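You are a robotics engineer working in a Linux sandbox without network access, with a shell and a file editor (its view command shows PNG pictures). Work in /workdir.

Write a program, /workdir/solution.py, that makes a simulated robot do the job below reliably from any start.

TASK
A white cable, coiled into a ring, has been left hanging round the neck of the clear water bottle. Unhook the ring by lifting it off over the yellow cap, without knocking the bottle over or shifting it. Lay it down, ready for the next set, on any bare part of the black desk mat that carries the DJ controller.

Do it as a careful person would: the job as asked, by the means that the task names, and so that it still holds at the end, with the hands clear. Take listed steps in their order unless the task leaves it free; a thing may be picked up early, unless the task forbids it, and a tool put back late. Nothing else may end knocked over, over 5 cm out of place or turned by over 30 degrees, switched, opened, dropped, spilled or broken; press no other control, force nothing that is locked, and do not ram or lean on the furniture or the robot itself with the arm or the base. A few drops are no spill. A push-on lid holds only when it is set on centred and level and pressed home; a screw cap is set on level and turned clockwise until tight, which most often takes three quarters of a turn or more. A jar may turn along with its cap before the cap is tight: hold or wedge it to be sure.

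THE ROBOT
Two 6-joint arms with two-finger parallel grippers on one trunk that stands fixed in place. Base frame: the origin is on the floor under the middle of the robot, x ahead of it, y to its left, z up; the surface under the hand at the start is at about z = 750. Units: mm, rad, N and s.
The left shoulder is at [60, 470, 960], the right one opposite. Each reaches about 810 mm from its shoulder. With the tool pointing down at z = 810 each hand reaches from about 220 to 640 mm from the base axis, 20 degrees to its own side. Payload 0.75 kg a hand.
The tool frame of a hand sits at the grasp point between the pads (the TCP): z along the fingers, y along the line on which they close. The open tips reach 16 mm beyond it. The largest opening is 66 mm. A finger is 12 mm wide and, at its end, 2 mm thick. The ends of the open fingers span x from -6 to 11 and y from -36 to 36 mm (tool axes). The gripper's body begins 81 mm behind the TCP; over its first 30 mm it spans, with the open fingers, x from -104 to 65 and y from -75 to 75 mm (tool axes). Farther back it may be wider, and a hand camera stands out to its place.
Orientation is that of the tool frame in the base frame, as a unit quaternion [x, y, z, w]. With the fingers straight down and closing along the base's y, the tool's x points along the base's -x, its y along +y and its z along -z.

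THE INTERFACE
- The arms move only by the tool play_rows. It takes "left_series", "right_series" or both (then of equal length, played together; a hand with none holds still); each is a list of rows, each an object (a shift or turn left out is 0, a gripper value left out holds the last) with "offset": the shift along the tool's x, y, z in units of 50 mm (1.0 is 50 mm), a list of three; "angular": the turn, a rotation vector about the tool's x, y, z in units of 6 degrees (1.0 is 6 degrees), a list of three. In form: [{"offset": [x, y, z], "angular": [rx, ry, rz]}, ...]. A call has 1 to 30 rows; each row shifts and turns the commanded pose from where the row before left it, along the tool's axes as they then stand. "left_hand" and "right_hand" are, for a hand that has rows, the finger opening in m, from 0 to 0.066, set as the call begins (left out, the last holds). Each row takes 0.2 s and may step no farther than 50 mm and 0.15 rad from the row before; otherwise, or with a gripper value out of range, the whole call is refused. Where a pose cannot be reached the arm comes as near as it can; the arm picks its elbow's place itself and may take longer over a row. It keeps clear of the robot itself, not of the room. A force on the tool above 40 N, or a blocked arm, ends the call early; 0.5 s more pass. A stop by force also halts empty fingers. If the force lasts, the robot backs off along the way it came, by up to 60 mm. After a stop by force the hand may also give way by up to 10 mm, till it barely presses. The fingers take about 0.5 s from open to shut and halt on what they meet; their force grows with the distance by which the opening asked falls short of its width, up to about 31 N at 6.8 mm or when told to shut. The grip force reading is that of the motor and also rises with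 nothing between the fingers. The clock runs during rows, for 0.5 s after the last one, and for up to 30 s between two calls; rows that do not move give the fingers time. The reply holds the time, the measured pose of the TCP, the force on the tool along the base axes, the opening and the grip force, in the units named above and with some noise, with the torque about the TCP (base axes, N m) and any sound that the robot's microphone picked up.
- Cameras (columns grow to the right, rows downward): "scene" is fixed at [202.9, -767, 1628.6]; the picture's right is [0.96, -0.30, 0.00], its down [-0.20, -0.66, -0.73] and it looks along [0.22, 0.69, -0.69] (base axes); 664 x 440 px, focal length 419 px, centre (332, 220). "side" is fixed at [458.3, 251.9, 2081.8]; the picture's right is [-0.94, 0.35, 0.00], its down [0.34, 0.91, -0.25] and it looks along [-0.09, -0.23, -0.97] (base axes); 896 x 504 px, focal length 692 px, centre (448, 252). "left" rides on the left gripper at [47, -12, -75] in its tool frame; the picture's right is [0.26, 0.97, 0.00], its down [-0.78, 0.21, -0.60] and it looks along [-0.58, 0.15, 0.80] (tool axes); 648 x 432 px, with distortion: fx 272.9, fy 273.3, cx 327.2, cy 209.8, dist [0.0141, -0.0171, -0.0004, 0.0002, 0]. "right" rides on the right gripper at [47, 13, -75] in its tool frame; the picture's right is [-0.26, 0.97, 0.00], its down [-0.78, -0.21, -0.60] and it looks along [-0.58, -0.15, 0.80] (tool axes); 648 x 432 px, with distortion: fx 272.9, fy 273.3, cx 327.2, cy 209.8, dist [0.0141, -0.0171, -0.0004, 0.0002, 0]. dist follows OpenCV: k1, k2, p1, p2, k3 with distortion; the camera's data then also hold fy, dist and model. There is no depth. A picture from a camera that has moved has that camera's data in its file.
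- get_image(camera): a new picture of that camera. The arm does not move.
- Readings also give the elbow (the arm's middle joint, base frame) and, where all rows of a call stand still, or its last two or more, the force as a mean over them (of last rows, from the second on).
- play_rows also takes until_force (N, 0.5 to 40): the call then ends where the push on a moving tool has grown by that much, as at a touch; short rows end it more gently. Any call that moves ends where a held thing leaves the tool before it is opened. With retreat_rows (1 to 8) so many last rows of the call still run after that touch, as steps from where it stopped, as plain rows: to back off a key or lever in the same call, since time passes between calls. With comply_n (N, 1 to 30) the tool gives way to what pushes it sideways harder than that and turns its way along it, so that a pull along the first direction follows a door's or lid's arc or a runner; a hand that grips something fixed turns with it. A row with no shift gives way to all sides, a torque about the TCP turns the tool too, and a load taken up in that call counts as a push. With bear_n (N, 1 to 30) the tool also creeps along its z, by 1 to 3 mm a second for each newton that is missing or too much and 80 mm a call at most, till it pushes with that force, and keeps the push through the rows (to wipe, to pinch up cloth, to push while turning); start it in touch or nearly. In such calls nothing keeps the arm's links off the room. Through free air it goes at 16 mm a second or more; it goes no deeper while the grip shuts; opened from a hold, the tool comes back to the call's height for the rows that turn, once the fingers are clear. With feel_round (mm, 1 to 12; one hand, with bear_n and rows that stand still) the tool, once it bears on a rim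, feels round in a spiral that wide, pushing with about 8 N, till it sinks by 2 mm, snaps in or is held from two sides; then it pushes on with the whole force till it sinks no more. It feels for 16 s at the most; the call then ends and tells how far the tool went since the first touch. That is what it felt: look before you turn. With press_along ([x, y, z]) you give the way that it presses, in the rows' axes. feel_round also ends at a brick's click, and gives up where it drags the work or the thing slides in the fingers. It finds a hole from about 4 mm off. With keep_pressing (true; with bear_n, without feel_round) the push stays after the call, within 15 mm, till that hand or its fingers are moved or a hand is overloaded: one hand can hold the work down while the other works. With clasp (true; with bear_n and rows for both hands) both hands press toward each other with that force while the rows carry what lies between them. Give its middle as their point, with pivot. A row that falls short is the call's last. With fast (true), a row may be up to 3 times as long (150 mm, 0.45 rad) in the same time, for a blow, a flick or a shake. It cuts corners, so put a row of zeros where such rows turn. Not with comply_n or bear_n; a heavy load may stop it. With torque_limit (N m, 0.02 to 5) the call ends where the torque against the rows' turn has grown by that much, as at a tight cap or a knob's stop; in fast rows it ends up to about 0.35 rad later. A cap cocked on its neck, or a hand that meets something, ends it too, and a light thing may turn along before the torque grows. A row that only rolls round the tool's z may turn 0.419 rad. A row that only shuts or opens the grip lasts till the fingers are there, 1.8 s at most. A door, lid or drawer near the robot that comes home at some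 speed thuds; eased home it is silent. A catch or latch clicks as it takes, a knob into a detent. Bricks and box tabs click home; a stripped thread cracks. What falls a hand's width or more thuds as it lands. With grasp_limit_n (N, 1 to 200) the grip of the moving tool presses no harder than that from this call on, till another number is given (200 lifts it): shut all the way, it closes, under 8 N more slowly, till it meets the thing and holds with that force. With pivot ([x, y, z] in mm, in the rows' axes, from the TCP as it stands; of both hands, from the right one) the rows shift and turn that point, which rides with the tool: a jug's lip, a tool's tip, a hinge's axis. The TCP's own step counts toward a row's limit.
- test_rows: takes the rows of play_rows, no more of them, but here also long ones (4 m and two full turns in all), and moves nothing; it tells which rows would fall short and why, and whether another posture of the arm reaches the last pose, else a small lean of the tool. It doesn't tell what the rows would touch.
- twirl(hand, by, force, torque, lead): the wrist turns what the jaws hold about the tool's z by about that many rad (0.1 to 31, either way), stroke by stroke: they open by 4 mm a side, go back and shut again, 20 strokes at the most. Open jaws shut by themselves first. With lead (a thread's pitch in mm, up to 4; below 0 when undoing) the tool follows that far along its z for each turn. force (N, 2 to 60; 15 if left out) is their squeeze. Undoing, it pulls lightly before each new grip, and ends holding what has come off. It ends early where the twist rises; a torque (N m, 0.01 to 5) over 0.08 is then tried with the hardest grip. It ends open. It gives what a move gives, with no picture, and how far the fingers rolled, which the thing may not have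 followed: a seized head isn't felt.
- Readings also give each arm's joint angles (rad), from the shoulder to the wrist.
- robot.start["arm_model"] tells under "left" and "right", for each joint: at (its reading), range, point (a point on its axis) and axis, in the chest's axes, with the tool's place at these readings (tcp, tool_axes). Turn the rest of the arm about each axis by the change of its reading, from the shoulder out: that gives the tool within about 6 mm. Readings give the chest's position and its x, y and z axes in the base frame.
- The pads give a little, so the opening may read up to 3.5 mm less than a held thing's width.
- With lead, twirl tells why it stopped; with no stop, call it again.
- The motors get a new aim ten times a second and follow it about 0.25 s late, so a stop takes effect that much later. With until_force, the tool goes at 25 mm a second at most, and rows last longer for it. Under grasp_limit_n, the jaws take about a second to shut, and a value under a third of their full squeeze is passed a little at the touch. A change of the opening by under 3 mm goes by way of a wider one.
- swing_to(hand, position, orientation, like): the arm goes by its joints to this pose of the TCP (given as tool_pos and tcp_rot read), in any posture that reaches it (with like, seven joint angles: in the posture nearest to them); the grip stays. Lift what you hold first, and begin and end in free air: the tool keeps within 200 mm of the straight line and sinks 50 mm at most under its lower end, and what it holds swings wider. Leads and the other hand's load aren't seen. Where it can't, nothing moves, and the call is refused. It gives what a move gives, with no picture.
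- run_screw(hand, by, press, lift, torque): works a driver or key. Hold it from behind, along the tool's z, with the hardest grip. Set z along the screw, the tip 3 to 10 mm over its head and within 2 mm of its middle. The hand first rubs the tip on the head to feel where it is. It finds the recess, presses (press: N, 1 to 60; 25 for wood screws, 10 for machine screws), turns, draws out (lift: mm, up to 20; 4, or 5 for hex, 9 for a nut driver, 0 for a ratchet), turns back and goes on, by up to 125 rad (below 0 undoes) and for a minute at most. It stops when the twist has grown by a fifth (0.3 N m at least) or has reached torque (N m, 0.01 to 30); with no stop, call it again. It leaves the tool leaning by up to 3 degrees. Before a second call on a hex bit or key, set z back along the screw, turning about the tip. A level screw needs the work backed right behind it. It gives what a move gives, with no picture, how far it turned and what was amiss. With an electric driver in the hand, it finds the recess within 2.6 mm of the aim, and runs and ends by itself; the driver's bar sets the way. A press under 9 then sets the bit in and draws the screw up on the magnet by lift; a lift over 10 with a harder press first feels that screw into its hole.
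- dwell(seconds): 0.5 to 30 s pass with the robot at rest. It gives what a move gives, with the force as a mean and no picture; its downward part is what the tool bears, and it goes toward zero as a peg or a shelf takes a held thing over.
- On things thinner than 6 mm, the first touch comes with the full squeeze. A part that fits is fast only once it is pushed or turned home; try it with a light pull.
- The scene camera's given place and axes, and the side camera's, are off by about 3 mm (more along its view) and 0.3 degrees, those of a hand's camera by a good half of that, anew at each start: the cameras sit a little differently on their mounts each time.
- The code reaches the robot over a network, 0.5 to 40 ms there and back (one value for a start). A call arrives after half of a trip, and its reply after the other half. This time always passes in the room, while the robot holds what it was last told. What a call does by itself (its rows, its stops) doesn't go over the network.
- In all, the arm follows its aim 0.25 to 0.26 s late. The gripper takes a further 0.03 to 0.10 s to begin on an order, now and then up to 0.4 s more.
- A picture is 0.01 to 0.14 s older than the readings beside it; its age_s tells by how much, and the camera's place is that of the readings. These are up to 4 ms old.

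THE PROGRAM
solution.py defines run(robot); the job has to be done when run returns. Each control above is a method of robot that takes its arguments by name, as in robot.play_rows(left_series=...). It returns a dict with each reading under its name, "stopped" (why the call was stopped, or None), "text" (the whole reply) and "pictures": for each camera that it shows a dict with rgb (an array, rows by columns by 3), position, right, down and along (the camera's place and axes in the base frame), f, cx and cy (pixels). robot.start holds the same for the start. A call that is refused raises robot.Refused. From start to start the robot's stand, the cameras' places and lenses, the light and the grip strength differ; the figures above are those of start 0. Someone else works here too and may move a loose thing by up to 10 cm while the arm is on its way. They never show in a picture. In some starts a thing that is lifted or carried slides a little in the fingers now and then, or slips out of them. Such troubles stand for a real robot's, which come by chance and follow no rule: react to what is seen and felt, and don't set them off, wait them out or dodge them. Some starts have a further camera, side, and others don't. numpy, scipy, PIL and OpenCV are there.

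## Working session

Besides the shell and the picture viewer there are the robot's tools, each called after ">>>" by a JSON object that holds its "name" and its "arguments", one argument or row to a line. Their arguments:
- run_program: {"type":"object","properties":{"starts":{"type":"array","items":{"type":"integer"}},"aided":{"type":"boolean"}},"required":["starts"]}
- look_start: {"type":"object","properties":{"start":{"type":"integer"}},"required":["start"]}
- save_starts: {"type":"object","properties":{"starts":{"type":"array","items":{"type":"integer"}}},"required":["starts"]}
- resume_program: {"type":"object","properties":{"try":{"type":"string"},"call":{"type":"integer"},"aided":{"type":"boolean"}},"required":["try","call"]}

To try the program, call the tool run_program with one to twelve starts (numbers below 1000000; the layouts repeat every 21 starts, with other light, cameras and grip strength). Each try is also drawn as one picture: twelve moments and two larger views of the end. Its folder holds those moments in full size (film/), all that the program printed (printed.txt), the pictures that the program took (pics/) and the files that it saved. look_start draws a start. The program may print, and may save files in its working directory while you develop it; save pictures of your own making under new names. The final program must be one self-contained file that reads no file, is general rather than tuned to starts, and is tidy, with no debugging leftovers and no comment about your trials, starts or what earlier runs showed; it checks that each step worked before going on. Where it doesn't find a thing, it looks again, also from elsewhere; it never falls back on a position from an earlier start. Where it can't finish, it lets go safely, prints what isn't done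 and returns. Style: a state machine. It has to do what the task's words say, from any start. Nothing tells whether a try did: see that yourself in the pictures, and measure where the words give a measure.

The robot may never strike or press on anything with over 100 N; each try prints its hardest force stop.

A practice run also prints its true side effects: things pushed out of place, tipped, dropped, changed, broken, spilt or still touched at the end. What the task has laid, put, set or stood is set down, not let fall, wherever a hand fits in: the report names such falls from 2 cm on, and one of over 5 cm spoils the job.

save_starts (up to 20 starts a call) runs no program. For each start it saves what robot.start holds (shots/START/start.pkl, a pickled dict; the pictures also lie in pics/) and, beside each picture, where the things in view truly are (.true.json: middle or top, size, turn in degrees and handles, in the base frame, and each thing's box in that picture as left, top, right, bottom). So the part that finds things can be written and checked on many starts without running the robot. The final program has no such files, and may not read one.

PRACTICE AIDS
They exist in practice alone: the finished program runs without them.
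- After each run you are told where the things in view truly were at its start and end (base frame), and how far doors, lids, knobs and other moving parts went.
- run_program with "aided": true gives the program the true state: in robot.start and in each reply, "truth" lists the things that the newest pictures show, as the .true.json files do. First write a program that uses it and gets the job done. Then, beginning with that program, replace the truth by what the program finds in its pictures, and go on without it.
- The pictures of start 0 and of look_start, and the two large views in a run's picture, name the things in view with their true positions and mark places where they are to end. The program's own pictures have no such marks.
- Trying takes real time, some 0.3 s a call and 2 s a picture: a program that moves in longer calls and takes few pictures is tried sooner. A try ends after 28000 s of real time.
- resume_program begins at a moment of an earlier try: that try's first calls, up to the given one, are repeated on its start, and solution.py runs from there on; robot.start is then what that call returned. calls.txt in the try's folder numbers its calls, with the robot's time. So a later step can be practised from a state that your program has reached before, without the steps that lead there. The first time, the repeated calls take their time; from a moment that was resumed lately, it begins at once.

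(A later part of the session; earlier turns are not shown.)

View /workdir/runs/014_start26/film.png

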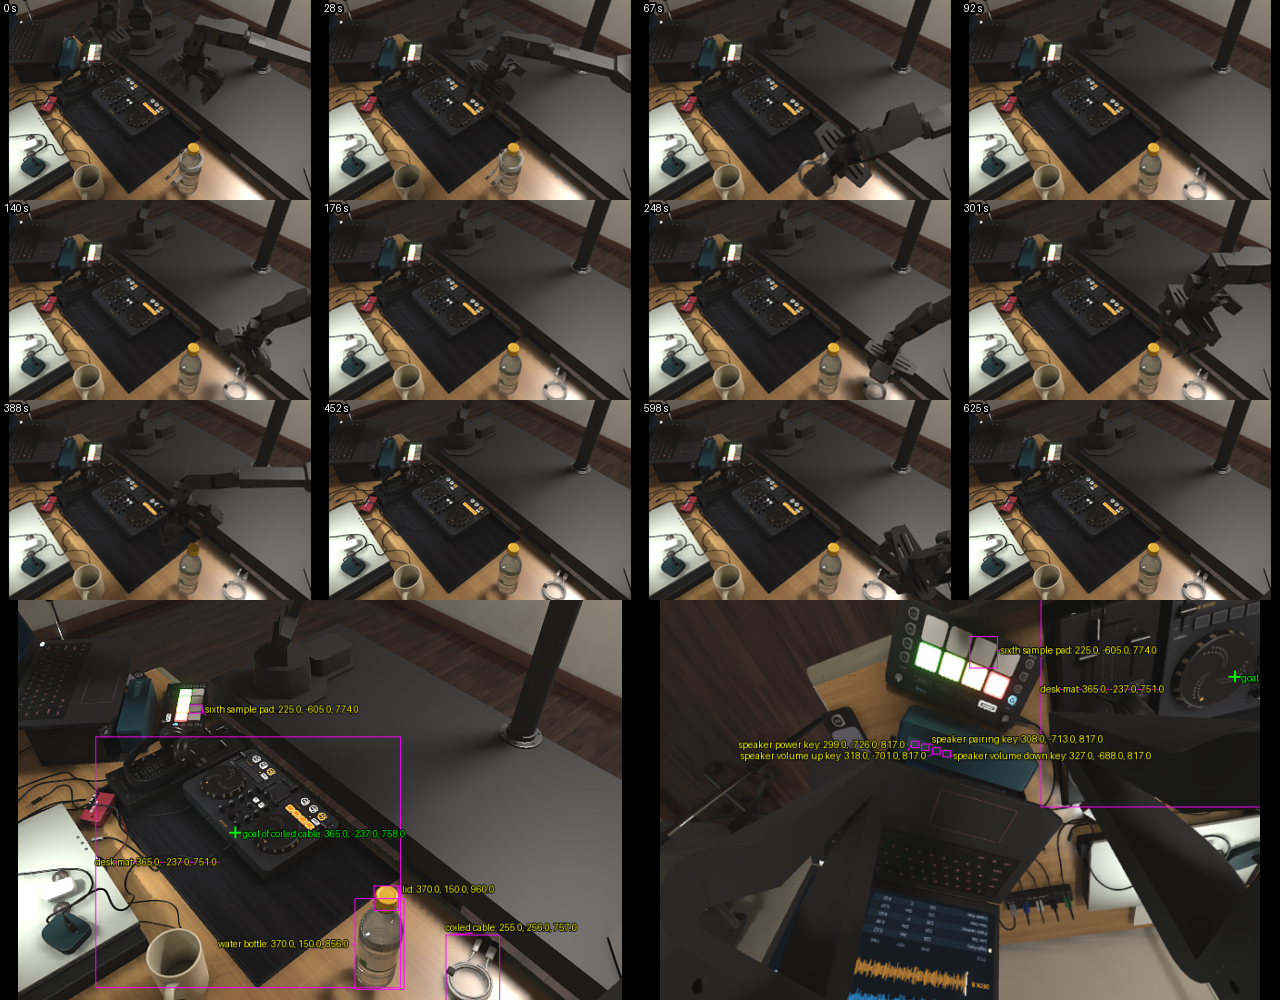

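```bash
cd /workdir && ls && cat mk.sh && wc -l src/*.py && cat src/a_geometry.py src/d_arm.py
```

```text
__pycache__
dbg.py
dev.py
ed.py
exp.py
fake.py
film.py
final.py
fitfinger.py
fitshape.py
geo.py
info.py
inj.py
inj_body.py
kin.py
lib0.py
loc_log.py
m.png
m2.png
m_left.png
m_scene.png
m_side.png
map.pkl
mapper.py
mk.sh
mkinj.py
pics
runs
sc.py
shots
show.py
solution.py
src
src_v1
src_v2
start0
summ.py
t.py
t_bare.py
t_cal.py
t_cap.py
t_cap2.py
t_fin.py
t_mat.py
t_spot.py
t_track.py
tq.py
util.py
#!/bin/sh
cd /workdir; cat src/a_*.py src/b_*.py src/c_*.py src/d_*.py src/e_*.py > final.py
if [ "$1" = final ]; then cp final.py solution.py; else cat final.py dev.py $1 > solution.py; fi
python -m py_compile solution.py && wc -l solution.py
  160 src/a_geometry.py
  280 src/b_vision.py
  155 src/c_tracker.py
  177 src/d_arm.py
  482 src/e_job.py
 1254 total
"""Unhook a coiled cable from the neck of a bottle and lay it on the bare desk mat.

Lengths are in mm and angles in rad. A pose is a 4 x 4 matrix, in the base frame unless its
name says otherwise.
"""
import copy
from dataclasses import dataclass
from enum import Enum, auto
from itertools import chain, count as count_from
from typing import Callable

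import cv2
import numpy as np
from scipy.spatial.transform import Rotation

DEG = np.pi / 180
X, Y, Z = np.eye(3)

# The things. The ring's frame lies in the middle of its coil, with x toward the plugs.
DESK_Z = 750.0
MAT_Z = 753.0
MAT_SIZE = np.array([330.0, 574.0])
FLOORS = (MAT_Z, MAT_Z + 40.0)  # where a fallen ring may lie: on the desk or mat, or on a low device
CAP_TOP_Z = DESK_Z + 216.0
CAP_RADIUS = 15.3
CAP_HEIGHT = 19.6
BOTTLE_PROFILE = [(-216.0, 33.0), (-75.0, 33.0), (-30.0, 17.0), (0.0, 16.0)]  # (z from top, radius)
COIL_INNER = 26.1
COIL_OUTER = 35.8
COIL_RADIUS = (COIL_INNER + COIL_OUTER) / 2
COIL_HALF_HEIGHT = 4.3
PLUG_BOXES = [((52.4, 75.2), (5.1, 18.1), (-5.7, -2.1)), ((52.3, 76.0), (-17.2, -8.4), (-5.3, -4.2))]
PLUG_EXTENT = ((52.0, 88.0), (-17.5, 18.5), (-7.5, -1.0))
RING_BOX = ((-36.0, 88.0), (-36.0, 36.0), (-7.5, 4.5))
PLUG_MIDDLE = np.array([63.0, 0.5, -4.3])
HANG_OFFSET = np.array([4.0, 0.0, -53.0])  # from the top of the cap to a ring that hangs on the neck
HANG_DROOP = 14.5 * DEG
LYING_HEIGHT = 7.0
STEEPEST_SLANT = 30 * DEG  # of a ring that is to pass over the cap

# The hand.
FULL_OPENING = 66.0
TIP_LENGTH = 16.0
PINCH_POINT = np.array([3.0, 0.0, 7.0])  # in the tool's frame
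WRIST_LENGTH = 200.0
FINGERS_DOWN = np.diag([-1.0, 1.0, -1.0])
EASY_STRETCH = 555.0  # from the shoulder to the wrist
LONGEST_STRETCH = 594.0
PARKING = np.array([230.0, 620.0, 1070.0])
LOOKOUTS = [(x, y) for x in (330, 520) for y in (150, -50, 350, -200, 550)]
HOVER = 65.0
BERTH = 25.0  # that the hand gives the bottle in passing
SAFE_Z = CAP_TOP_Z + HOVER
FINE_PACE = 12.0  # mm in a row

# The least scores at which a thing counts as seen.
MAT_MATCH = 0.3
CAP_MATCH = 0.15
CAP_FIT = 0.1
CAP_FIRST_FIT = 0.2
COIL_MATCH = 0.3
RING_MATCH = 0.25
RING_FIT = 0.2  # for a ring that is being followed
RING_FIRST_FIT = 0.33  # for one that is sought afresh


# ---------------------------------------------------------------- geometry

def turn(vector):
    return cv2.Rodrigues(np.asarray(vector, float))[0]


def pose(position=(0, 0, 0), rotation=np.eye(3)):
    matrix = np.eye(4)
    matrix[:3, :3], matrix[:3, 3] = rotation, position
    return matrix


def apply(frame, points):
    return np.asarray(points) @ frame[:3, :3].T + frame[:3, 3]


def inverse(frame):
    return pose(-frame[:3, 3] @ frame[:3, :3], frame[:3, :3].T)


def nudged(frame, step):
    """The frame shifted by step[:3] and turned about its own origin by step[3:]."""
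    return pose(frame[:3, 3] + step[:3], turn(step[3:]) @ frame[:3, :3])


def shifted(frame, shift):
    return pose(frame[:3, 3] + shift, frame[:3, :3])


def step_between(start, end):
    spin = Rotation.from_matrix(end[:3, :3] @ start[:3, :3].T).as_rotvec()
    return np.r_[end[:3, 3] - start[:3, 3], spin]


def heading(frame):
    return np.arctan2(frame[1, 0], frame[0, 0])


def upside(frame):
    """1 if the frame's z points up, else -1."""
    return 1 if frame[2, 2] > 0 else -1


def slant(frame):
    return np.arccos(min(abs(frame[2, 2]), 1.0))


def length(vectors):
    return np.linalg.norm(vectors, axis=-1)


def circle(radius, count):
    angles = np.linspace(0, 2 * np.pi, count, endpoint=False)
    return radius * np.c_[np.cos(angles), np.sin(angles), np.zeros(count)]


def box(xs, ys, zs):
    return np.array([(x, y, z) for x in xs for y in ys for z in zs], float)


def coil_pieces(count=24):
    half, flat = COIL_HALF_HEIGHT, 1.0
    section = [(r, z) for r in (COIL_INNER, COIL_OUTER) for z in (-flat, flat)]
    section += [(r, z) for r in (COIL_RADIUS - flat, COIL_RADIUS + flat) for z in (-half, half)]
    cuts = np.stack([circle(r, count) + z * Z for r, z in section], axis=1)
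    return [np.vstack([cuts[i - 1], cuts[i]]) for i in range(count)]


# Shapes are lists of convex pieces, each given by its corners.
CAP_SHAPE = [np.vstack([circle(CAP_RADIUS, 32), circle(CAP_RADIUS, 32) - CAP_HEIGHT * Z])]
RING_SHAPE = coil_pieces() + [box(*sides) for sides in PLUG_BOXES]
RING_POINTS = np.vstack([circle(COIL_OUTER, 16) + s * COIL_HALF_HEIGHT * Z for s in (-1, 1)] + [box(*PLUG_EXTENT)])
# The mat's side toward the robot is left out: it can't be told from the desk's edge.
MAT_BORDER = np.array([(-1, 1, 0), (1, 1, 0), (1, -1, 0), (-1, -1, 0)]) * np.r_[MAT_SIZE / 2, 0]


def finger_shape(opening, reach):
    """The two wedge-shaped fingers in the tool's frame, from their tips back by reach."""
    tip = box((-1.1, 8.6), (0, 1.5), [15.0])
    root = tip + reach * box((-0.2, 0.235), (0, 0.33), [-1.0])
    return [(np.vstack([tip, root]) + opening / 2 * Y) * (1, side, 1) for side in (-1, 1)]


def hanging_ring(cap, yaw, side=1):
    """Pose of a ring on the bottle's neck; side is -1 if it is upside down."""
    swing = turn(yaw * Z)
    return pose(cap + swing @ HANG_OFFSET, swing @ turn(HANG_DROOP * Y) @ np.diag([1, side, side]))


def lying_ring(place, floor, yaw, side=1):
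    """Pose of a ring that lies flat at the height floor."""
    return pose((*place[:2], floor + LYING_HEIGHT), turn(yaw * Z) @ np.diag([1, side, side]))


# ---------------------------------------------------------------- the arms

class Interrupted(Exception):
    """A step could not be carried through."""


class Arm:
    """One arm, moved by the poses that its motors read.

    Friction and sag make each joint rest short of its command, so every command leads the wanted
    angle in the direction of travel. The leads are learnt from the moves themselves.
    """
    FRICTION = np.array([4, 20, 13, 4, 7, 6]) / 1000
    STILL = {"offset": [0, 0, 0], "angular": [0, 0, 0]}

    def __init__(self, robot, side):
        self.robot, self.side = robot, side
        model = robot.start["arm_model"][side]
        chest = pose(robot.start["chest position"], np.array(robot.start["chest axes"]).T)
        self.used = length(np.array(model["axis"])) > 0.5
        self.model_angles = np.array(model["at"])[self.used]
        self.limits = np.array(model["range"])[self.used]
        self.pivots = apply(chest, model["point"])[self.used]
        self.axes = np.array(model["axis"])[self.used] @ chest[:3, :3].T
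        self.axes /= length(self.axes)[:, None]
        self.model_tool = chest @ pose(model["tcp"], Rotation.from_matrix(np.transpose(model["tool_axes"])).as_matrix())
        self.shoulder = self.pivots[1]
        self.sag, self.friction, self.ways = np.zeros(6), self.FRICTION.copy(), np.zeros(6)
        self.read(robot.start)
        self.aim = self.pose

    def read(self, reply):
        rotation = Rotation.from_quat(reply[f"{self.side}_tcp_rot"]).as_matrix()
        self.pose = pose(reply[f"{self.side}_tool_pos"], rotation)
        self.angles = self.solve(self.pose, np.array(reply[f"{self.side}_joint angles"])[self.used])
        self.opening = reply[f"{self.side}_width"]

    def forward(self, angles):
        """The tool's pose at these joint angles, and its Jacobian."""
        frame, pivots, axes = np.eye(4), [], []
        for pivot, axis, angle in zip(self.pivots, self.axes, angles - self.model_angles):
            pivots.append(apply(frame, pivot))
            axes.append(frame[:3, :3] @ axis)
            rotation = turn(axis * angle)
            frame = frame @ pose(pivot - rotation @ pivot, rotation)
        tool = frame @ self.model_tool
        return tool, np.vstack([np.cross(axes, tool[:3, 3] - pivots).T, np.transpose(axes)])

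    def solve(self, target, angles):
        """Joint angles for a pose, in the posture of the given ones."""
        for _ in range(60):
            tool, jacobian = self.forward(angles)
            step = np.linalg.lstsq(jacobian, step_between(tool, target), rcond=None)[0]
            angles = angles + step / max(1, np.abs(step).max() / 0.2)
            if np.abs(step).max() < 1e-6:
                break
        angles[5] = (angles[5] + np.pi) % (2 * np.pi) - np.pi
        return angles

    def stretch(self, tool):
        """Distance from the shoulder to the wrist at a pose of the tool."""
        return length(tool[:3, 3] - WRIST_LENGTH * tool[:3, 2] - self.shoulder)

    def inward(self, point):
        """The level direction from a point toward the shoulder."""
        way = (self.shoulder - point) * (1, 1, 0)
        return way / length(way)

    def eased(self, tool, stretch, most):
        """The pose, leant toward the shoulder by at most this angle to come down to this stretch."""
        lean = np.clip((self.stretch(tool) - stretch) / (0.85 * WRIST_LENGTH), 0, most)
        return nudged(tool, np.r_[0, 0, 0, lean * np.cross(Z, self.inward(tool[:3, 3]))])

    def reaches(self, tool, spare=0.0):
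        if self.stretch(tool) > LONGEST_STRETCH:
            return False
        angles = self.solve(tool, self.angles)
        return bool(np.all((angles > self.limits[:, 0] + spare) & (angles < self.limits[:, 1] - spare)))

    def play(self, rows, opening=None):
        hand = {} if opening is None else {f"{self.side}_hand": opening / 1000}
        for first in range(0, len(rows), 30):
            reply = self.robot.play_rows(**{f"{self.side}_series": rows[first:first + 30]}, **hand)
            self.read(reply)
            if reply["stopped"]:
                self.aim, self.ways = self.pose, np.zeros(6)
                raise Interrupted(reply["stopped"])

    def grip(self, opening):
        self.play([self.STILL] * 3, opening)

    def rows_between(self, start, end, pace):
        """Rows that take the command from one set of joint angles to another."""
        speeds = np.array([self.forward(angles)[1] @ (end - start) for angles in np.linspace(start, end, 4)])
        count = int(max(*length(speeds[:, :3]) / pace, *length(speeds[:, 3:]) / 0.12, *np.abs(end - start) / 0.12)) + 1
        rows = []
        for angles in np.linspace(start, end, count + 1)[1:]:
            aim = self.forward(angles)[0]
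            step = step_between(self.aim, aim).reshape(2, 3) @ self.aim[:3, :3]
            rows.append({"offset": (step[0] / 50).tolist(), "angular": (step[1] / (6 * DEG)).tolist()})
            self.aim = aim
        return rows

    def follow(self, poses, pace, learn=True):
        """Go through the poses, by at most pace mm in a row."""
        poses = [self.eased(tool, LONGEST_STRETCH, 15 * DEG) for tool in poses]
        if any(self.stretch(tool) > LONGEST_STRETCH + 6 for tool in poses):
            raise Interrupted("a pose is out of reach")
        rows, angles = [], self.angles
        command = self.solve(self.aim, angles)
        for tool in poses:
            wanted = self.solve(tool, angles)
            driven = np.abs(wanted - angles) > 0.0015
            self.ways = np.where(driven, np.sign(wanted - angles), self.ways)
            lead = self.sag + self.ways * self.friction
            if np.abs(angles + lead - command).max() > 0.01:
                rows += self.rows_between(command, angles + lead, 35)
                command = angles + lead
            rows += self.rows_between(command, wanted + lead, pace)
            angles, command = wanted, wanted + lead
        slow = pace <= FINE_PACE
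        self.play(rows if slow else rows + [self.STILL] * 2)
        if learn and slow:
            short = np.clip(angles - self.angles, -0.02, 0.02) * driven
            self.sag += 0.5 * short
            self.friction = np.clip(self.friction + 0.25 * self.ways * short, 0.4 * self.FRICTION, 1.6 * self.FRICTION)


# ---------------------------------------------------------------- planning

def hand_boxes(opening):
    """Boxes in the tool's frame that enclose the fingers, the gripper's body and the camera."""
    fingers = [((-near, far), (-opening / 2 - wide, opening / 2 + wide), zs) for near, far, wide, zs in
               ((9, 17, 12, (-15, TIP_LENGTH)), (17, 27, 24, (-50, -15)), (28, 28, 40, (-81, -50)))]
    return fingers + [((-104, 65), (-75, 75), (-250, -81)), ((30, 85), (-40, 15), (-120, -58))]


def bottle_points(cap):
    heights = np.linspace(BOTTLE_PROFILE[0][0], 0, 19)
    radii = np.interp(heights, *np.transpose(BOTTLE_PROFILE))
    return cap + np.vstack([circle(radius, 12) + height * Z for radius, height in zip(radii, heights)])


def clearance(points, frame, boxes):
    """Least distance from the points to boxes that are given in a frame."""
    local, boxes = apply(inverse(frame), points)[:, None], np.array(boxes, float)
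    return length(np.maximum(np.maximum(boxes[..., 0] - local, local - boxes[..., 1]), 0)).min()


@dataclass
class Grasp:
    tool: np.ndarray  # the tool's pose in the ring's frame
    opening: float
    width: float
    cost: float

    def fingertips(self):
        """Where the open fingertips are, in the ring's frame."""
        return apply(self.tool, np.vstack(finger_shape(self.opening, 0)))


def grasps(side, hanging):
    """The ways to take hold of the ring: across both plugs or, if it lies, across the coil's strands."""
    if hanging:
        pinch, best_lean, places = PINCH_POINT, -8 * side, [(PLUG_MIDDLE, 0.0, 56.0, 33.0, 0.0)]
    else:
        pinch, best_lean = np.r_[PINCH_POINT[:2], TIP_LENGTH - LYING_HEIGHT], 0
        places = [(PLUG_MIDDLE * (1, 1, 0), 0.0, 52.0, 33.0, 0.0)]
        places += [(COIL_RADIUS * turn(angle * Z)[:, 0], angle + 90 * DEG, 32.0, 9.0, 12.0)
                   for angle in np.arange(60, 301, 30) * DEG]
    for point, yaw, opening, width, cost in places:
        for about in (0, np.pi):
            for lean in (0, -8, 8, -16, 16, -24, 24, -32, 32):
                rotation = turn(yaw * Z) @ turn(lean * DEG * Y) @ turn(about * Z) @ np.diag([1, -side, -side])
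                tool = pose(point - rotation @ pinch, rotation)
                yield Grasp(tool, opening, width, cost + 0.5 * abs(lean - best_lean) + 3 * about)
```

```bash
cd /workdir && cat src/e_job.py
```

```text
# ---------------------------------------------------------------- the job

class State(Enum):
    SURVEY = auto()
    MAP_MAT = auto()
    FIND_BOTTLE = auto()
    FIND_RING = auto()
    SEARCH_DESK = auto()
    APPROACH = auto()
    GRASP = auto()
    UNHOOK = auto()
    PICK_UP = auto()
    CARRY = auto()
    LAY = auto()
    VERIFY = auto()
    WITHDRAW = auto()
    RECOVER = auto()
    GIVE_UP = auto()
    DONE = auto()


class Job:
    """Each state is a method of the same name that gives the next state."""
    MOST_SETBACKS = 10
    YAWS = np.arange(0, 360, 6) * DEG

    def __init__(self, robot):
        self.robot = robot
        self.arm, self.other_arm = Arm(robot, "left"), Arm(robot, "right")
        self.fixed_cameras = [name for name in robot.start["pictures"] if name not in ("left", "right")]
        self.tracker = Tracker(self.arm.pose, View(robot.start["pictures"]["left"]).pose)
        self.views = []
        self.margins = np.zeros(ON_MAT.shape, np.float32)
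        self.grip = None
        self.spot = None  # where the ring is to lie, in the mat's frame
        self.set_down = False  # whether the ring last left the fingers by being set down
        self.laid = False  # whether it has been seen to lie on the bare mat

    def run(self):
        state, setbacks = State.SURVEY, 0
        while state is not State.DONE:
            try:
                state = getattr(self, state.name.lower())()
            except (Interrupted, self.robot.Refused) as trouble:
                print(f"{state.name}: {trouble}")
                setbacks += 1
                if setbacks > self.MOST_SETBACKS + 3:
                    break
                state = State.RECOVER if setbacks <= self.MOST_SETBACKS else State.GIVE_UP
        print("The ring lies on the bare mat." if self.laid else "Not done: the ring has not been laid on the bare mat.")

    # ---- seeing

    def picture(self, camera):
        return View(self.robot.get_image(camera=camera)["pictures"][camera])

    def hand_view(self):
        view = self.picture("left")
        self.tracker.adopt(view, self.arm.opening)
        return view

    def view_from(self, tool):
        """Go to a pose and take a picture there; also gives how well the known things fit it."""
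        self.travel(tool)
        view = self.hand_view()
        return view, self.tracker.update(view)

    def look(self):
        """Follow the ring into a new picture of the hand camera; gives how well the known things fit it."""
        view, tracker = self.hand_view(), self.tracker
        ring, score = match_ring(view, [tracker.ring_pose], 24)
        if score < RING_MATCH:
            raise Interrupted("the ring is not where it was")
        found = tracker.update(view, ring)
        if found.get("ring", 0) < RING_FIT:
            raise Interrupted("the ring is not seen clearly")
        return found

    def lock_on(self, view, pose_lists, start_tracking, least_fit=RING_FIRST_FIT):
        """Start to follow the ring at the pose that fits the view best, trying the best of each list."""
        best, best_fit = None, least_fit
        for poses in pose_lists:
            ring, score = match_ring(view, poses, 18)
            if score > RING_MATCH:
                tracker = copy.deepcopy(self.tracker)
                start_tracking(tracker, ring)
                fit = tracker.update(copy.copy(view), ring).get("ring", 0)
                if fit > best_fit:
                    best, best_fit = tracker, fit
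        if best is not None:
            self.tracker = best
        return best is not None

    def lookout_views(self):
        """Pictures of the desk from one lookout after another."""
        for place in LOOKOUTS:
            tool = self.overhead(np.r_[place, DESK_Z], SAFE_Z + 40)
            if self.arm.reaches(tool):
                yield self.view_from(tool)[0]

    def guesses(self, scores_in, least):
        """Places worth a close look: by the pictures at hand, then from one lookout after another."""
        tried = []
        for views in chain([self.views], ([view] for view in self.lookout_views())):
            scores = sum(blurred(cv2.dilate(scores_in(view).clip(0), disc(4)), 2.0) for view in views)
            for place in DESK_FINE.peaks(scores, least, 3):
                if all(length(place - other) > 30 for other in tried):
                    tried.append(place)
                    yield place

    def margin(self, points):
        """The least margin of bare mat round some points, which are given in the mat's frame."""
        return MAT.read(self.margins, points[None, :, :2]).min()

    def hooked(self):
        """Whether the ring is round the bottle's neck or right above it."""
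        return length((self.tracker.cap - self.tracker.ring_pose[:3, 3])[:2]) < COIL_INNER

    def holding(self):
        return self.tracker.held and self.arm.opening > 4

    # ---- moving

    def move(self, poses, pace=FINE_PACE, learn=True):
        try:
            self.arm.follow([self.tracker.as_read(tool) for tool in poses], pace, learn)
        finally:
            self.tracker.moved(self.arm.pose)
        if self.tracker.held and not self.holding():
            raise Interrupted("the ring has left the fingers")

    def room(self, tool, opening=None):
        """Clearance between the bottle and the hand with what it holds."""
        if self.tracker.cap is None:
            return np.inf
        bottle = bottle_points(self.tracker.cap)
        room = clearance(bottle, tool, hand_boxes(opening or self.arm.opening))
        return min(room, clearance(bottle, tool @ self.tracker.ring, [RING_BOX])) if self.tracker.held else room

    def lift_for(self, tool, room):
        """How far a pose has to be raised to have this clearance."""
        return next(up for up in count_from(0, 5) if self.room(shifted(tool, up * Z)) >= room)

    def travel(self, goal):
        """Go to a pose, as high over the direct way as it takes to keep clear of the bottle."""
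        tracker, arm = self.tracker, self.arm
        end = arm.solve(arm.eased(tracker.as_read(goal), LONGEST_STRETCH, 15 * DEG), arm.angles)
        count = int(max(length(goal[:3, 3] - tracker.hand[:3, 3]) / 25, np.abs(end - arm.angles).max() / 0.2)) + 2
        poses = [nudged(arm.forward(angles)[0], tracker.error) for angles in np.linspace(arm.angles, end, count)]
        margins = np.minimum(self.room(poses[0]) + 10 * np.arange(count), self.room(goal) + 10 * np.arange(count)[::-1])
        lifts = np.array([self.lift_for(tool, min(margin, BERTH) - 1) for tool, margin in zip(poses, margins)])
        direct = np.array([tool[2, 3] for tool in poses])
        needed = (direct + lifts) * (lifts > 0)
        heights = np.maximum.reduce([direct, needed, np.r_[needed[1:], 0], np.r_[0, needed[:-1]]])
        heights = np.minimum(np.maximum.accumulate(heights), np.maximum.accumulate(heights[::-1])[::-1])
        self.move([shifted(tool, up * Z) for tool, up in zip(poses, heights - direct)] + [goal], 28)

    def overhead(self, point, level):
        """A pose at this level from which the hand camera looks down on a point, leaning as the reach asks."""
        inward = self.arm.inward(point)
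        upright = turn(-15 * DEG * Y) @ turn(np.pi * Z) @ FINGERS_DOWN
        for lean in np.arange(0, 35, 2) * DEG:
            tool = pose(point + 35 * X + (level - point[2]) * (Z + np.tan(lean) * inward),
                        turn(lean * np.cross(Z, inward)) @ upright)
            if self.arm.stretch(tool) < EASY_STRETCH:
                break
        return tool

    def eased(self, tool, most):
        """The pose, leant by at most this angle so that the arm need not stretch for it."""
        return nudged(self.arm.eased(self.tracker.as_read(tool), EASY_STRETCH, most), self.tracker.error)

    def parked(self, arm):
        return pose(PARKING * (1, np.sign(arm.shoulder[1]), 1), FINGERS_DOWN)

    def servo(self, goal, tolerance, tries):
        """Correct the hand's pose by what the camera sees till it is close to goal(); says whether it is."""
        for tried in range(tries):
            self.move([goal()])
            self.look()
            miss = step_between(self.tracker.hand, goal())
            if max(length(miss[:3]), 50 * length(miss[3:])) < tolerance * (1 + 0.15 * tried):
                return True
        return False

    def touch_down(self, goal, beyond=30):
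        """Lower the hand in small steps, at most so far beyond the pose goal; says whether something stopped it."""
        for up in range(9, -beyond, -5):
            self.move([shifted(goal, up * Z)], 5, learn=False)
            if self.tracker.hand[2, 3] - goal[2, 3] - up > 6:
                self.move([self.tracker.hand], 5, learn=False)
                return True
        return False

    def lowest(self, tool, ring):
        """Height of the lowest point of the fingers and a ring, whose pose is given in the tool's frame."""
        return apply(tool, np.vstack([apply(ring, RING_POINTS), *finger_shape(self.arm.opening, 0)]))[:, 2].min()

    def lowered(self, tool, up, ring=None):
        """The pose at the height that leaves this much between the mat's level and the hand with its ring."""
        return shifted(tool, (MAT_Z + up - self.lowest(tool, self.tracker.ring if ring is None else ring)) * Z)

    def laying(self, spot):
        """The hand's pose that puts the ring on a spot of the mat."""
        return self.eased(self.tracker.mat @ spot @ self.grip.tool, 7 * DEG)

    def let_go(self):
        """Open the fingers gently and draw them out the way they came."""
        tracker = self.tracker
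        tracker.ring, tracker.held = tracker.ring_pose, False
        if self.arm.opening < self.grip.opening - 12:
            self.arm.grip(self.arm.opening + 8)
        self.arm.grip(self.grip.opening)
        way = np.clip(SAFE_Z - tracker.hand[2, 3], 0, HOVER)
        self.move([tracker.hand @ pose(-part * way * Z) for part in (0.3, 1.0)])

    def put_down(self):
        """Lower the held ring back round the neck if it is over it, else onto the desk."""
        tracker = self.tracker
        if self.hooked():
            ring = tracker.hand @ inverse(self.grip.tool)
            home = hanging_ring(tracker.cap, heading(ring), upside(ring)) @ self.grip.tool
            self.move([shifted(tracker.hand, (tracker.cap - tracker.ring_pose[:3, 3]) * (1, 1, 0)), home], 8)
        else:
            tool = self.lowered(tracker.hand if self.spot is None else self.laying(self.spot), 30)
            self.travel(tool)
            self.touch_down(self.lowered(tool, 0, inverse(self.grip.tool)))

    def get_clear(self):
        """Free the hand from the ring, wherever that is, and stop following it."""
        if self.holding():
            self.put_down()
        if self.grip is not None:
            self.let_go()
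        self.tracker.ring = self.grip = None

    # ---- choosing

    def choose_grasp(self):
        """The cheapest grasp that keeps clear of the bottle and of the things on the mat, and is in reach."""
        tracker, ring, hanging = self.tracker, self.tracker.ring, self.hooked()
        options = []
        for grasp in grasps(upside(ring), hanging):
            tool = ring @ grasp.tool
            room = min(self.room(tool @ pose(-back * Z), grasp.opening) for back in (0, 25, 50))
            tips = apply(inverse(tracker.mat) @ ring, grasp.fingertips())
            crowded = not hanging and np.all(np.abs(tips[:, :2]) < MAT_SIZE / 2 - 10) and self.margin(tips) < 2
            strain = max(self.arm.stretch(tool) - EASY_STRETCH, 0)
            if room > 8:
                options.append((grasp.cost - min(room, 20) + 20 * crowded + 0.3 * strain, grasp))
        for _, grasp in sorted(options, key=lambda option: option[0]):
            if self.arm.reaches(tracker.as_read(ring @ grasp.tool @ pose(-25 * Z)), 0.1):
                return grasp
        raise Interrupted("the hand can't get at the ring")

    def choose_spot(self):
        """A pose for the ring, in the mat's frame, that has bare mat all round and is easy to reach."""
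        tracker = self.tracker
        carried = inverse(tracker.mat) @ tracker.hand @ inverse(self.grip.tool)
        places = MAT.xy[::2, ::2][self.margins[::2, ::2] > COIL_OUTER]
        options = []
        for change in np.arange(-180, 180, 15) * DEG if len(places) else []:
            ring = lying_ring((0, 0), 0, heading(carried) + change, upside(carried))
            margins = MAT.read(self.margins, places[:, None] + apply(ring, RING_POINTS)[:, :2]).min(axis=1)
            for place, margin in zip(places[margins > 6], margins[margins > 6]):
                spot = shifted(ring, np.r_[place, 0])
                strain = max(self.arm.stretch(tracker.mat @ spot @ self.grip.tool) - EASY_STRETCH, 0)
                options.append((12 * abs(change) + 0.004 * strain ** 2 - min(margin, 28), spot))
        best_cost, best = np.inf, None
        for cost, spot in sorted(options, key=lambda option: option[0]):
            if cost >= best_cost:
                break
            tool = self.laying(spot)
            room = self.room(tool, self.grip.opening)
            cost += 0.6 * max(50 - room, 0)
            if room > 20 and cost < best_cost and self.arm.reaches(tracker.as_read(shifted(tool, HOVER * Z)), 0.1):
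                best_cost, best = cost, spot
        if best is None:
            raise Interrupted("no bare part of the mat is in reach")
        return best

    # ---- the states

    def survey(self):
        """With both arms out of the way, find the mat in the fixed cameras' pictures."""
        self.other_arm.follow([self.parked(self.other_arm)], 35)
        self.travel(self.parked(self.arm))
        self.arm.grip(FULL_OPENING)
        view = self.picture("left")
        self.tracker = Tracker(self.arm.pose, view.pose)
        self.tracker.calibrate(view, self.arm.opening)
        self.views = [self.picture(camera) for camera in self.fixed_cameras]
        mat, score = find_mat(self.views)
        if score < MAT_MATCH:
            self.views += self.lookout_views()
            mat, score = find_mat(self.views)
        if score < MAT_MATCH:
            raise Interrupted("the mat is not found")
        self.tracker.set_mat(mat)
        return State.MAP_MAT

    def map_mat(self):
        """Find the bare parts of the mat, with a close look at its end toward the arm."""
        surveyed = self.tracker.mat
        end = apply(surveyed, (MAT_SIZE[1] / 2 - 70) * Y)
        view, _ = self.view_from(self.overhead(end, SAFE_Z))
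        maps = [bare_margins(other, surveyed) for other in self.views] + [bare_margins(view, self.tracker.mat)]
        self.margins = np.max(maps + [self.margins], axis=0)
        self.views.append(view)
        return State.FIND_BOTTLE

    def find_bottle(self):
        """Find the cap, and make sure of it by seeing it in the same place from two poses of the hand."""
        for guess in self.guesses(cap_scores, CAP_MATCH):
            tool = self.overhead(np.r_[guess, CAP_TOP_Z], SAFE_Z + 40)
            if not self.arm.reaches(tool):
                continue
            view, _ = self.view_from(tool)
            for place in DESK_FINE.peak_near(cap_scores(view), guess, CAP_MATCH):
                before = copy.deepcopy(self.tracker)
                self.tracker.set_cap(place)
                self.tracker.update(view)
                view, found = self.view_from(shifted(self.overhead(self.tracker.cap, SAFE_Z), 20 * X))
                if found.get("cap", 0) > CAP_FIRST_FIT:
                    self.views.append(view)
                    return State.FIND_RING
                self.tracker = before
                self.tracker.moved(self.arm.pose)
        raise Interrupted("the bottle is not found")

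    def find_ring(self):
        """Look for the ring round the bottle's neck, from straight above and then from either side."""
        def hang(tracker, ring):
            tracker.set_hanging_ring(hanging_ring(tracker.cap, heading(ring), upside(ring)))

        for aside in (0, 30, -30):
            view, _ = self.view_from(shifted(self.overhead(self.tracker.cap, SAFE_Z), aside * Y))
            poses = [[hanging_ring(self.tracker.cap, yaw, side) for yaw in self.YAWS] for side in (1, -1)]
            if self.lock_on(view, poses, hang):
                return State.APPROACH
        return State.SEARCH_DESK

    def search_desk(self):
        """Look for a ring that lies somewhere on the desk."""
        for guess in self.guesses(coil_scores, COIL_MATCH):
            tools = (self.overhead(np.r_[guess, MAT_Z], level) for level in np.linspace(MAT_Z + 135, SAFE_Z, 6))
            tool = next((tool for tool in tools if self.room(tool) > 30 and self.arm.reaches(tool)), None)
            if tool is None:
                continue
            view, _ = self.view_from(tool)
            poses = [[lying_ring(place, floor, yaw, side) for yaw in self.YAWS] for floor in FLOORS
                     for place in DESK_FINE.peak_near(coil_scores(view, floor), guess, COIL_MATCH) for side in (1, -1)]
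            if self.lock_on(view, poses, Tracker.set_lying_ring):
                coil = self.tracker.ring
                poses = [[coil @ pose(rotation=turn(yaw * Z) @ np.diag([1, side, side])) for yaw in self.YAWS] for side in (1, -1)]
                self.lock_on(view, poses, Tracker.set_lying_ring)
                return State.VERIFY if self.set_down else State.APPROACH
        raise Interrupted("the ring is not found")

    def approach(self):
        """Bring the open fingers round the ring in stages, with a look at each."""
        def poised(back):
            return lambda: self.eased(self.tracker.ring @ self.grip.tool @ pose(-back * Z), max(back - 25, 0) / 8 * DEG)

        self.grip = self.choose_grasp()
        self.travel(poised(100)())
        self.arm.grip(self.grip.opening)
        if self.look().get("cap", 0) < CAP_FIT and self.hooked():
            raise Interrupted("the bottle is not where it was")
        self.servo(poised(55), 8, 2)
        self.servo(poised(25), 4, 3)
        if not self.servo(poised(0 if self.hooked() else 12), 2, 8):
            raise Interrupted("the hand does not settle at the ring")
        if not self.hooked():
            self.touch_down(poised(0)(), beyond=7)
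        return State.GRASP

    def grasp(self):
        self.arm.grip(self.grip.width + 8)
        self.arm.grip(0)
        self.set_down = False
        if abs(self.arm.opening - self.grip.width) > 5:
            raise Interrupted("the fingers have not caught the ring")
        self.tracker.set_held_ring(self.tracker.ring)
        self.look()
        return State.UNHOOK if self.hooked() else State.PICK_UP

    def unhook(self):
        """Raise the ring step by step with the bottle's neck in its middle, and level it on the way."""
        tracker = self.tracker
        for _ in range(20):
            ring = tracker.ring_pose
            if apply(ring, RING_POINTS)[:, 2].min() > tracker.cap[2] + 22:
                return State.CARRY
            if slant(ring) > STEEPEST_SLANT:
                raise Interrupted("the ring has tipped in the fingers")
            free = ring[2, 3] > tracker.cap[2] + HANG_OFFSET[2] + 7
            tilt = step_between(ring, lying_ring((0, 0), 0, heading(ring), upside(ring)))[3:]
            tilt *= free * 3 * DEG / max(length(tilt), 3 * DEG)
            centring = (tracker.cap - ring[:3, 3])[:2] * (1.0 if free else 0.4)
            rise = np.clip(20 - 3 * length(centring), 3, 15)
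            self.move([nudged(ring, np.r_[centring, rise, tilt]) @ inverse(tracker.ring)], 8)
            self.look()
        raise Interrupted("the ring does not come off the bottle")

    def pick_up(self):
        """Raise a ring that is not on the bottle clear of the low things on the desk, and away from the bottle."""
        tracker = self.tracker
        for _ in range(6):
            rise = np.clip(MAT_Z + HOVER - self.lowest(tracker.hand, tracker.ring), 0, 30)
            crowding = np.clip(BERTH + 10 - self.room(tracker.hand), 0, 30)
            if max(rise, crowding) < 10:
                return State.CARRY
            away = (tracker.ring_pose[:3, 3] - tracker.cap) * (1, 1, 0)
            self.move([shifted(tracker.hand, rise * Z + crowding * away / length(away))])
            self.look()
        raise Interrupted("the ring does not come off the desk")

    def carry(self):
        """Take the ring to above a bare spot, and see that it is still in the fingers."""
        self.spot = self.choose_spot()
        self.travel(self.lowered(self.laying(self.spot), HOVER))
        self.look()
        return State.LAY

    def lay(self):
        """Lower the ring till the mat stops the hand, and let go of it."""
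        self.servo(lambda: self.lowered(self.laying(self.spot), 30), 5, 2)
        self.servo(lambda: self.lowered(self.laying(self.spot), 14), 4, 3)
        if not self.touch_down(self.lowered(self.laying(self.spot), 0, inverse(self.grip.tool))):
            raise Interrupted("the mat is not felt beneath the hand")
        self.set_down = True
        self.let_go()
        place, ring = apply(self.tracker.mat, self.spot[:3, 3]), self.tracker.ring
        self.tracker.set_lying_ring(lying_ring(place, MAT_Z, heading(ring), upside(ring)))
        return State.VERIFY

    def verify(self):
        """See that the ring lies flat on bare mat; if it does not, it is taken up again."""
        self.look()
        ring = inverse(self.tracker.mat) @ self.tracker.ring
        self.laid = self.margin(apply(ring, RING_POINTS)) > 0 and slant(ring) < 15 * DEG and ring[2, 3] < 25
        if not self.laid:
            self.set_down = False
            raise Interrupted("the ring does not lie flat on bare mat")
        return State.WITHDRAW

    def withdraw(self):
        """See that the bottle still stands in its place, and take the hand away."""
        self.tracker.ring = None
        _, found = self.view_from(self.overhead(self.tracker.cap, SAFE_Z))
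        if found.get("cap", 0) < CAP_FIT:
            print("The bottle is not seen where it stood.")
        self.travel(self.overhead(self.tracker.cap + 100 * self.arm.inward(self.tracker.cap), SAFE_Z + 50))
        return State.DONE

    def recover(self):
        """Go on if the ring is still in the fingers; else get clear and look at everything afresh."""
        if self.laid:
            return State.WITHDRAW
        if self.holding():
            pivots = [pose(PINCH_POINT, turn(angle * Y)) @ pose(-PINCH_POINT) for angle in np.arange(-96, 97, 6) * DEG]
            view = self.hand_view()
            poses = [self.tracker.hand @ pivot @ inverse(self.grip.tool) for pivot in pivots]
            if self.lock_on(view, [poses], Tracker.set_held_ring, RING_FIT):
                if not self.hooked():
                    return State.PICK_UP
                if slant(self.tracker.ring_pose) < STEEPEST_SLANT:
                    return State.UNHOOK
        self.get_clear()
        return State.SURVEY

    def give_up(self):
        """Leave the ring in a safe place and take the hand away."""
        self.get_clear()
        self.travel(self.parked(self.arm))
        return State.DONE


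def run(robot):
    Job(robot).run()
```

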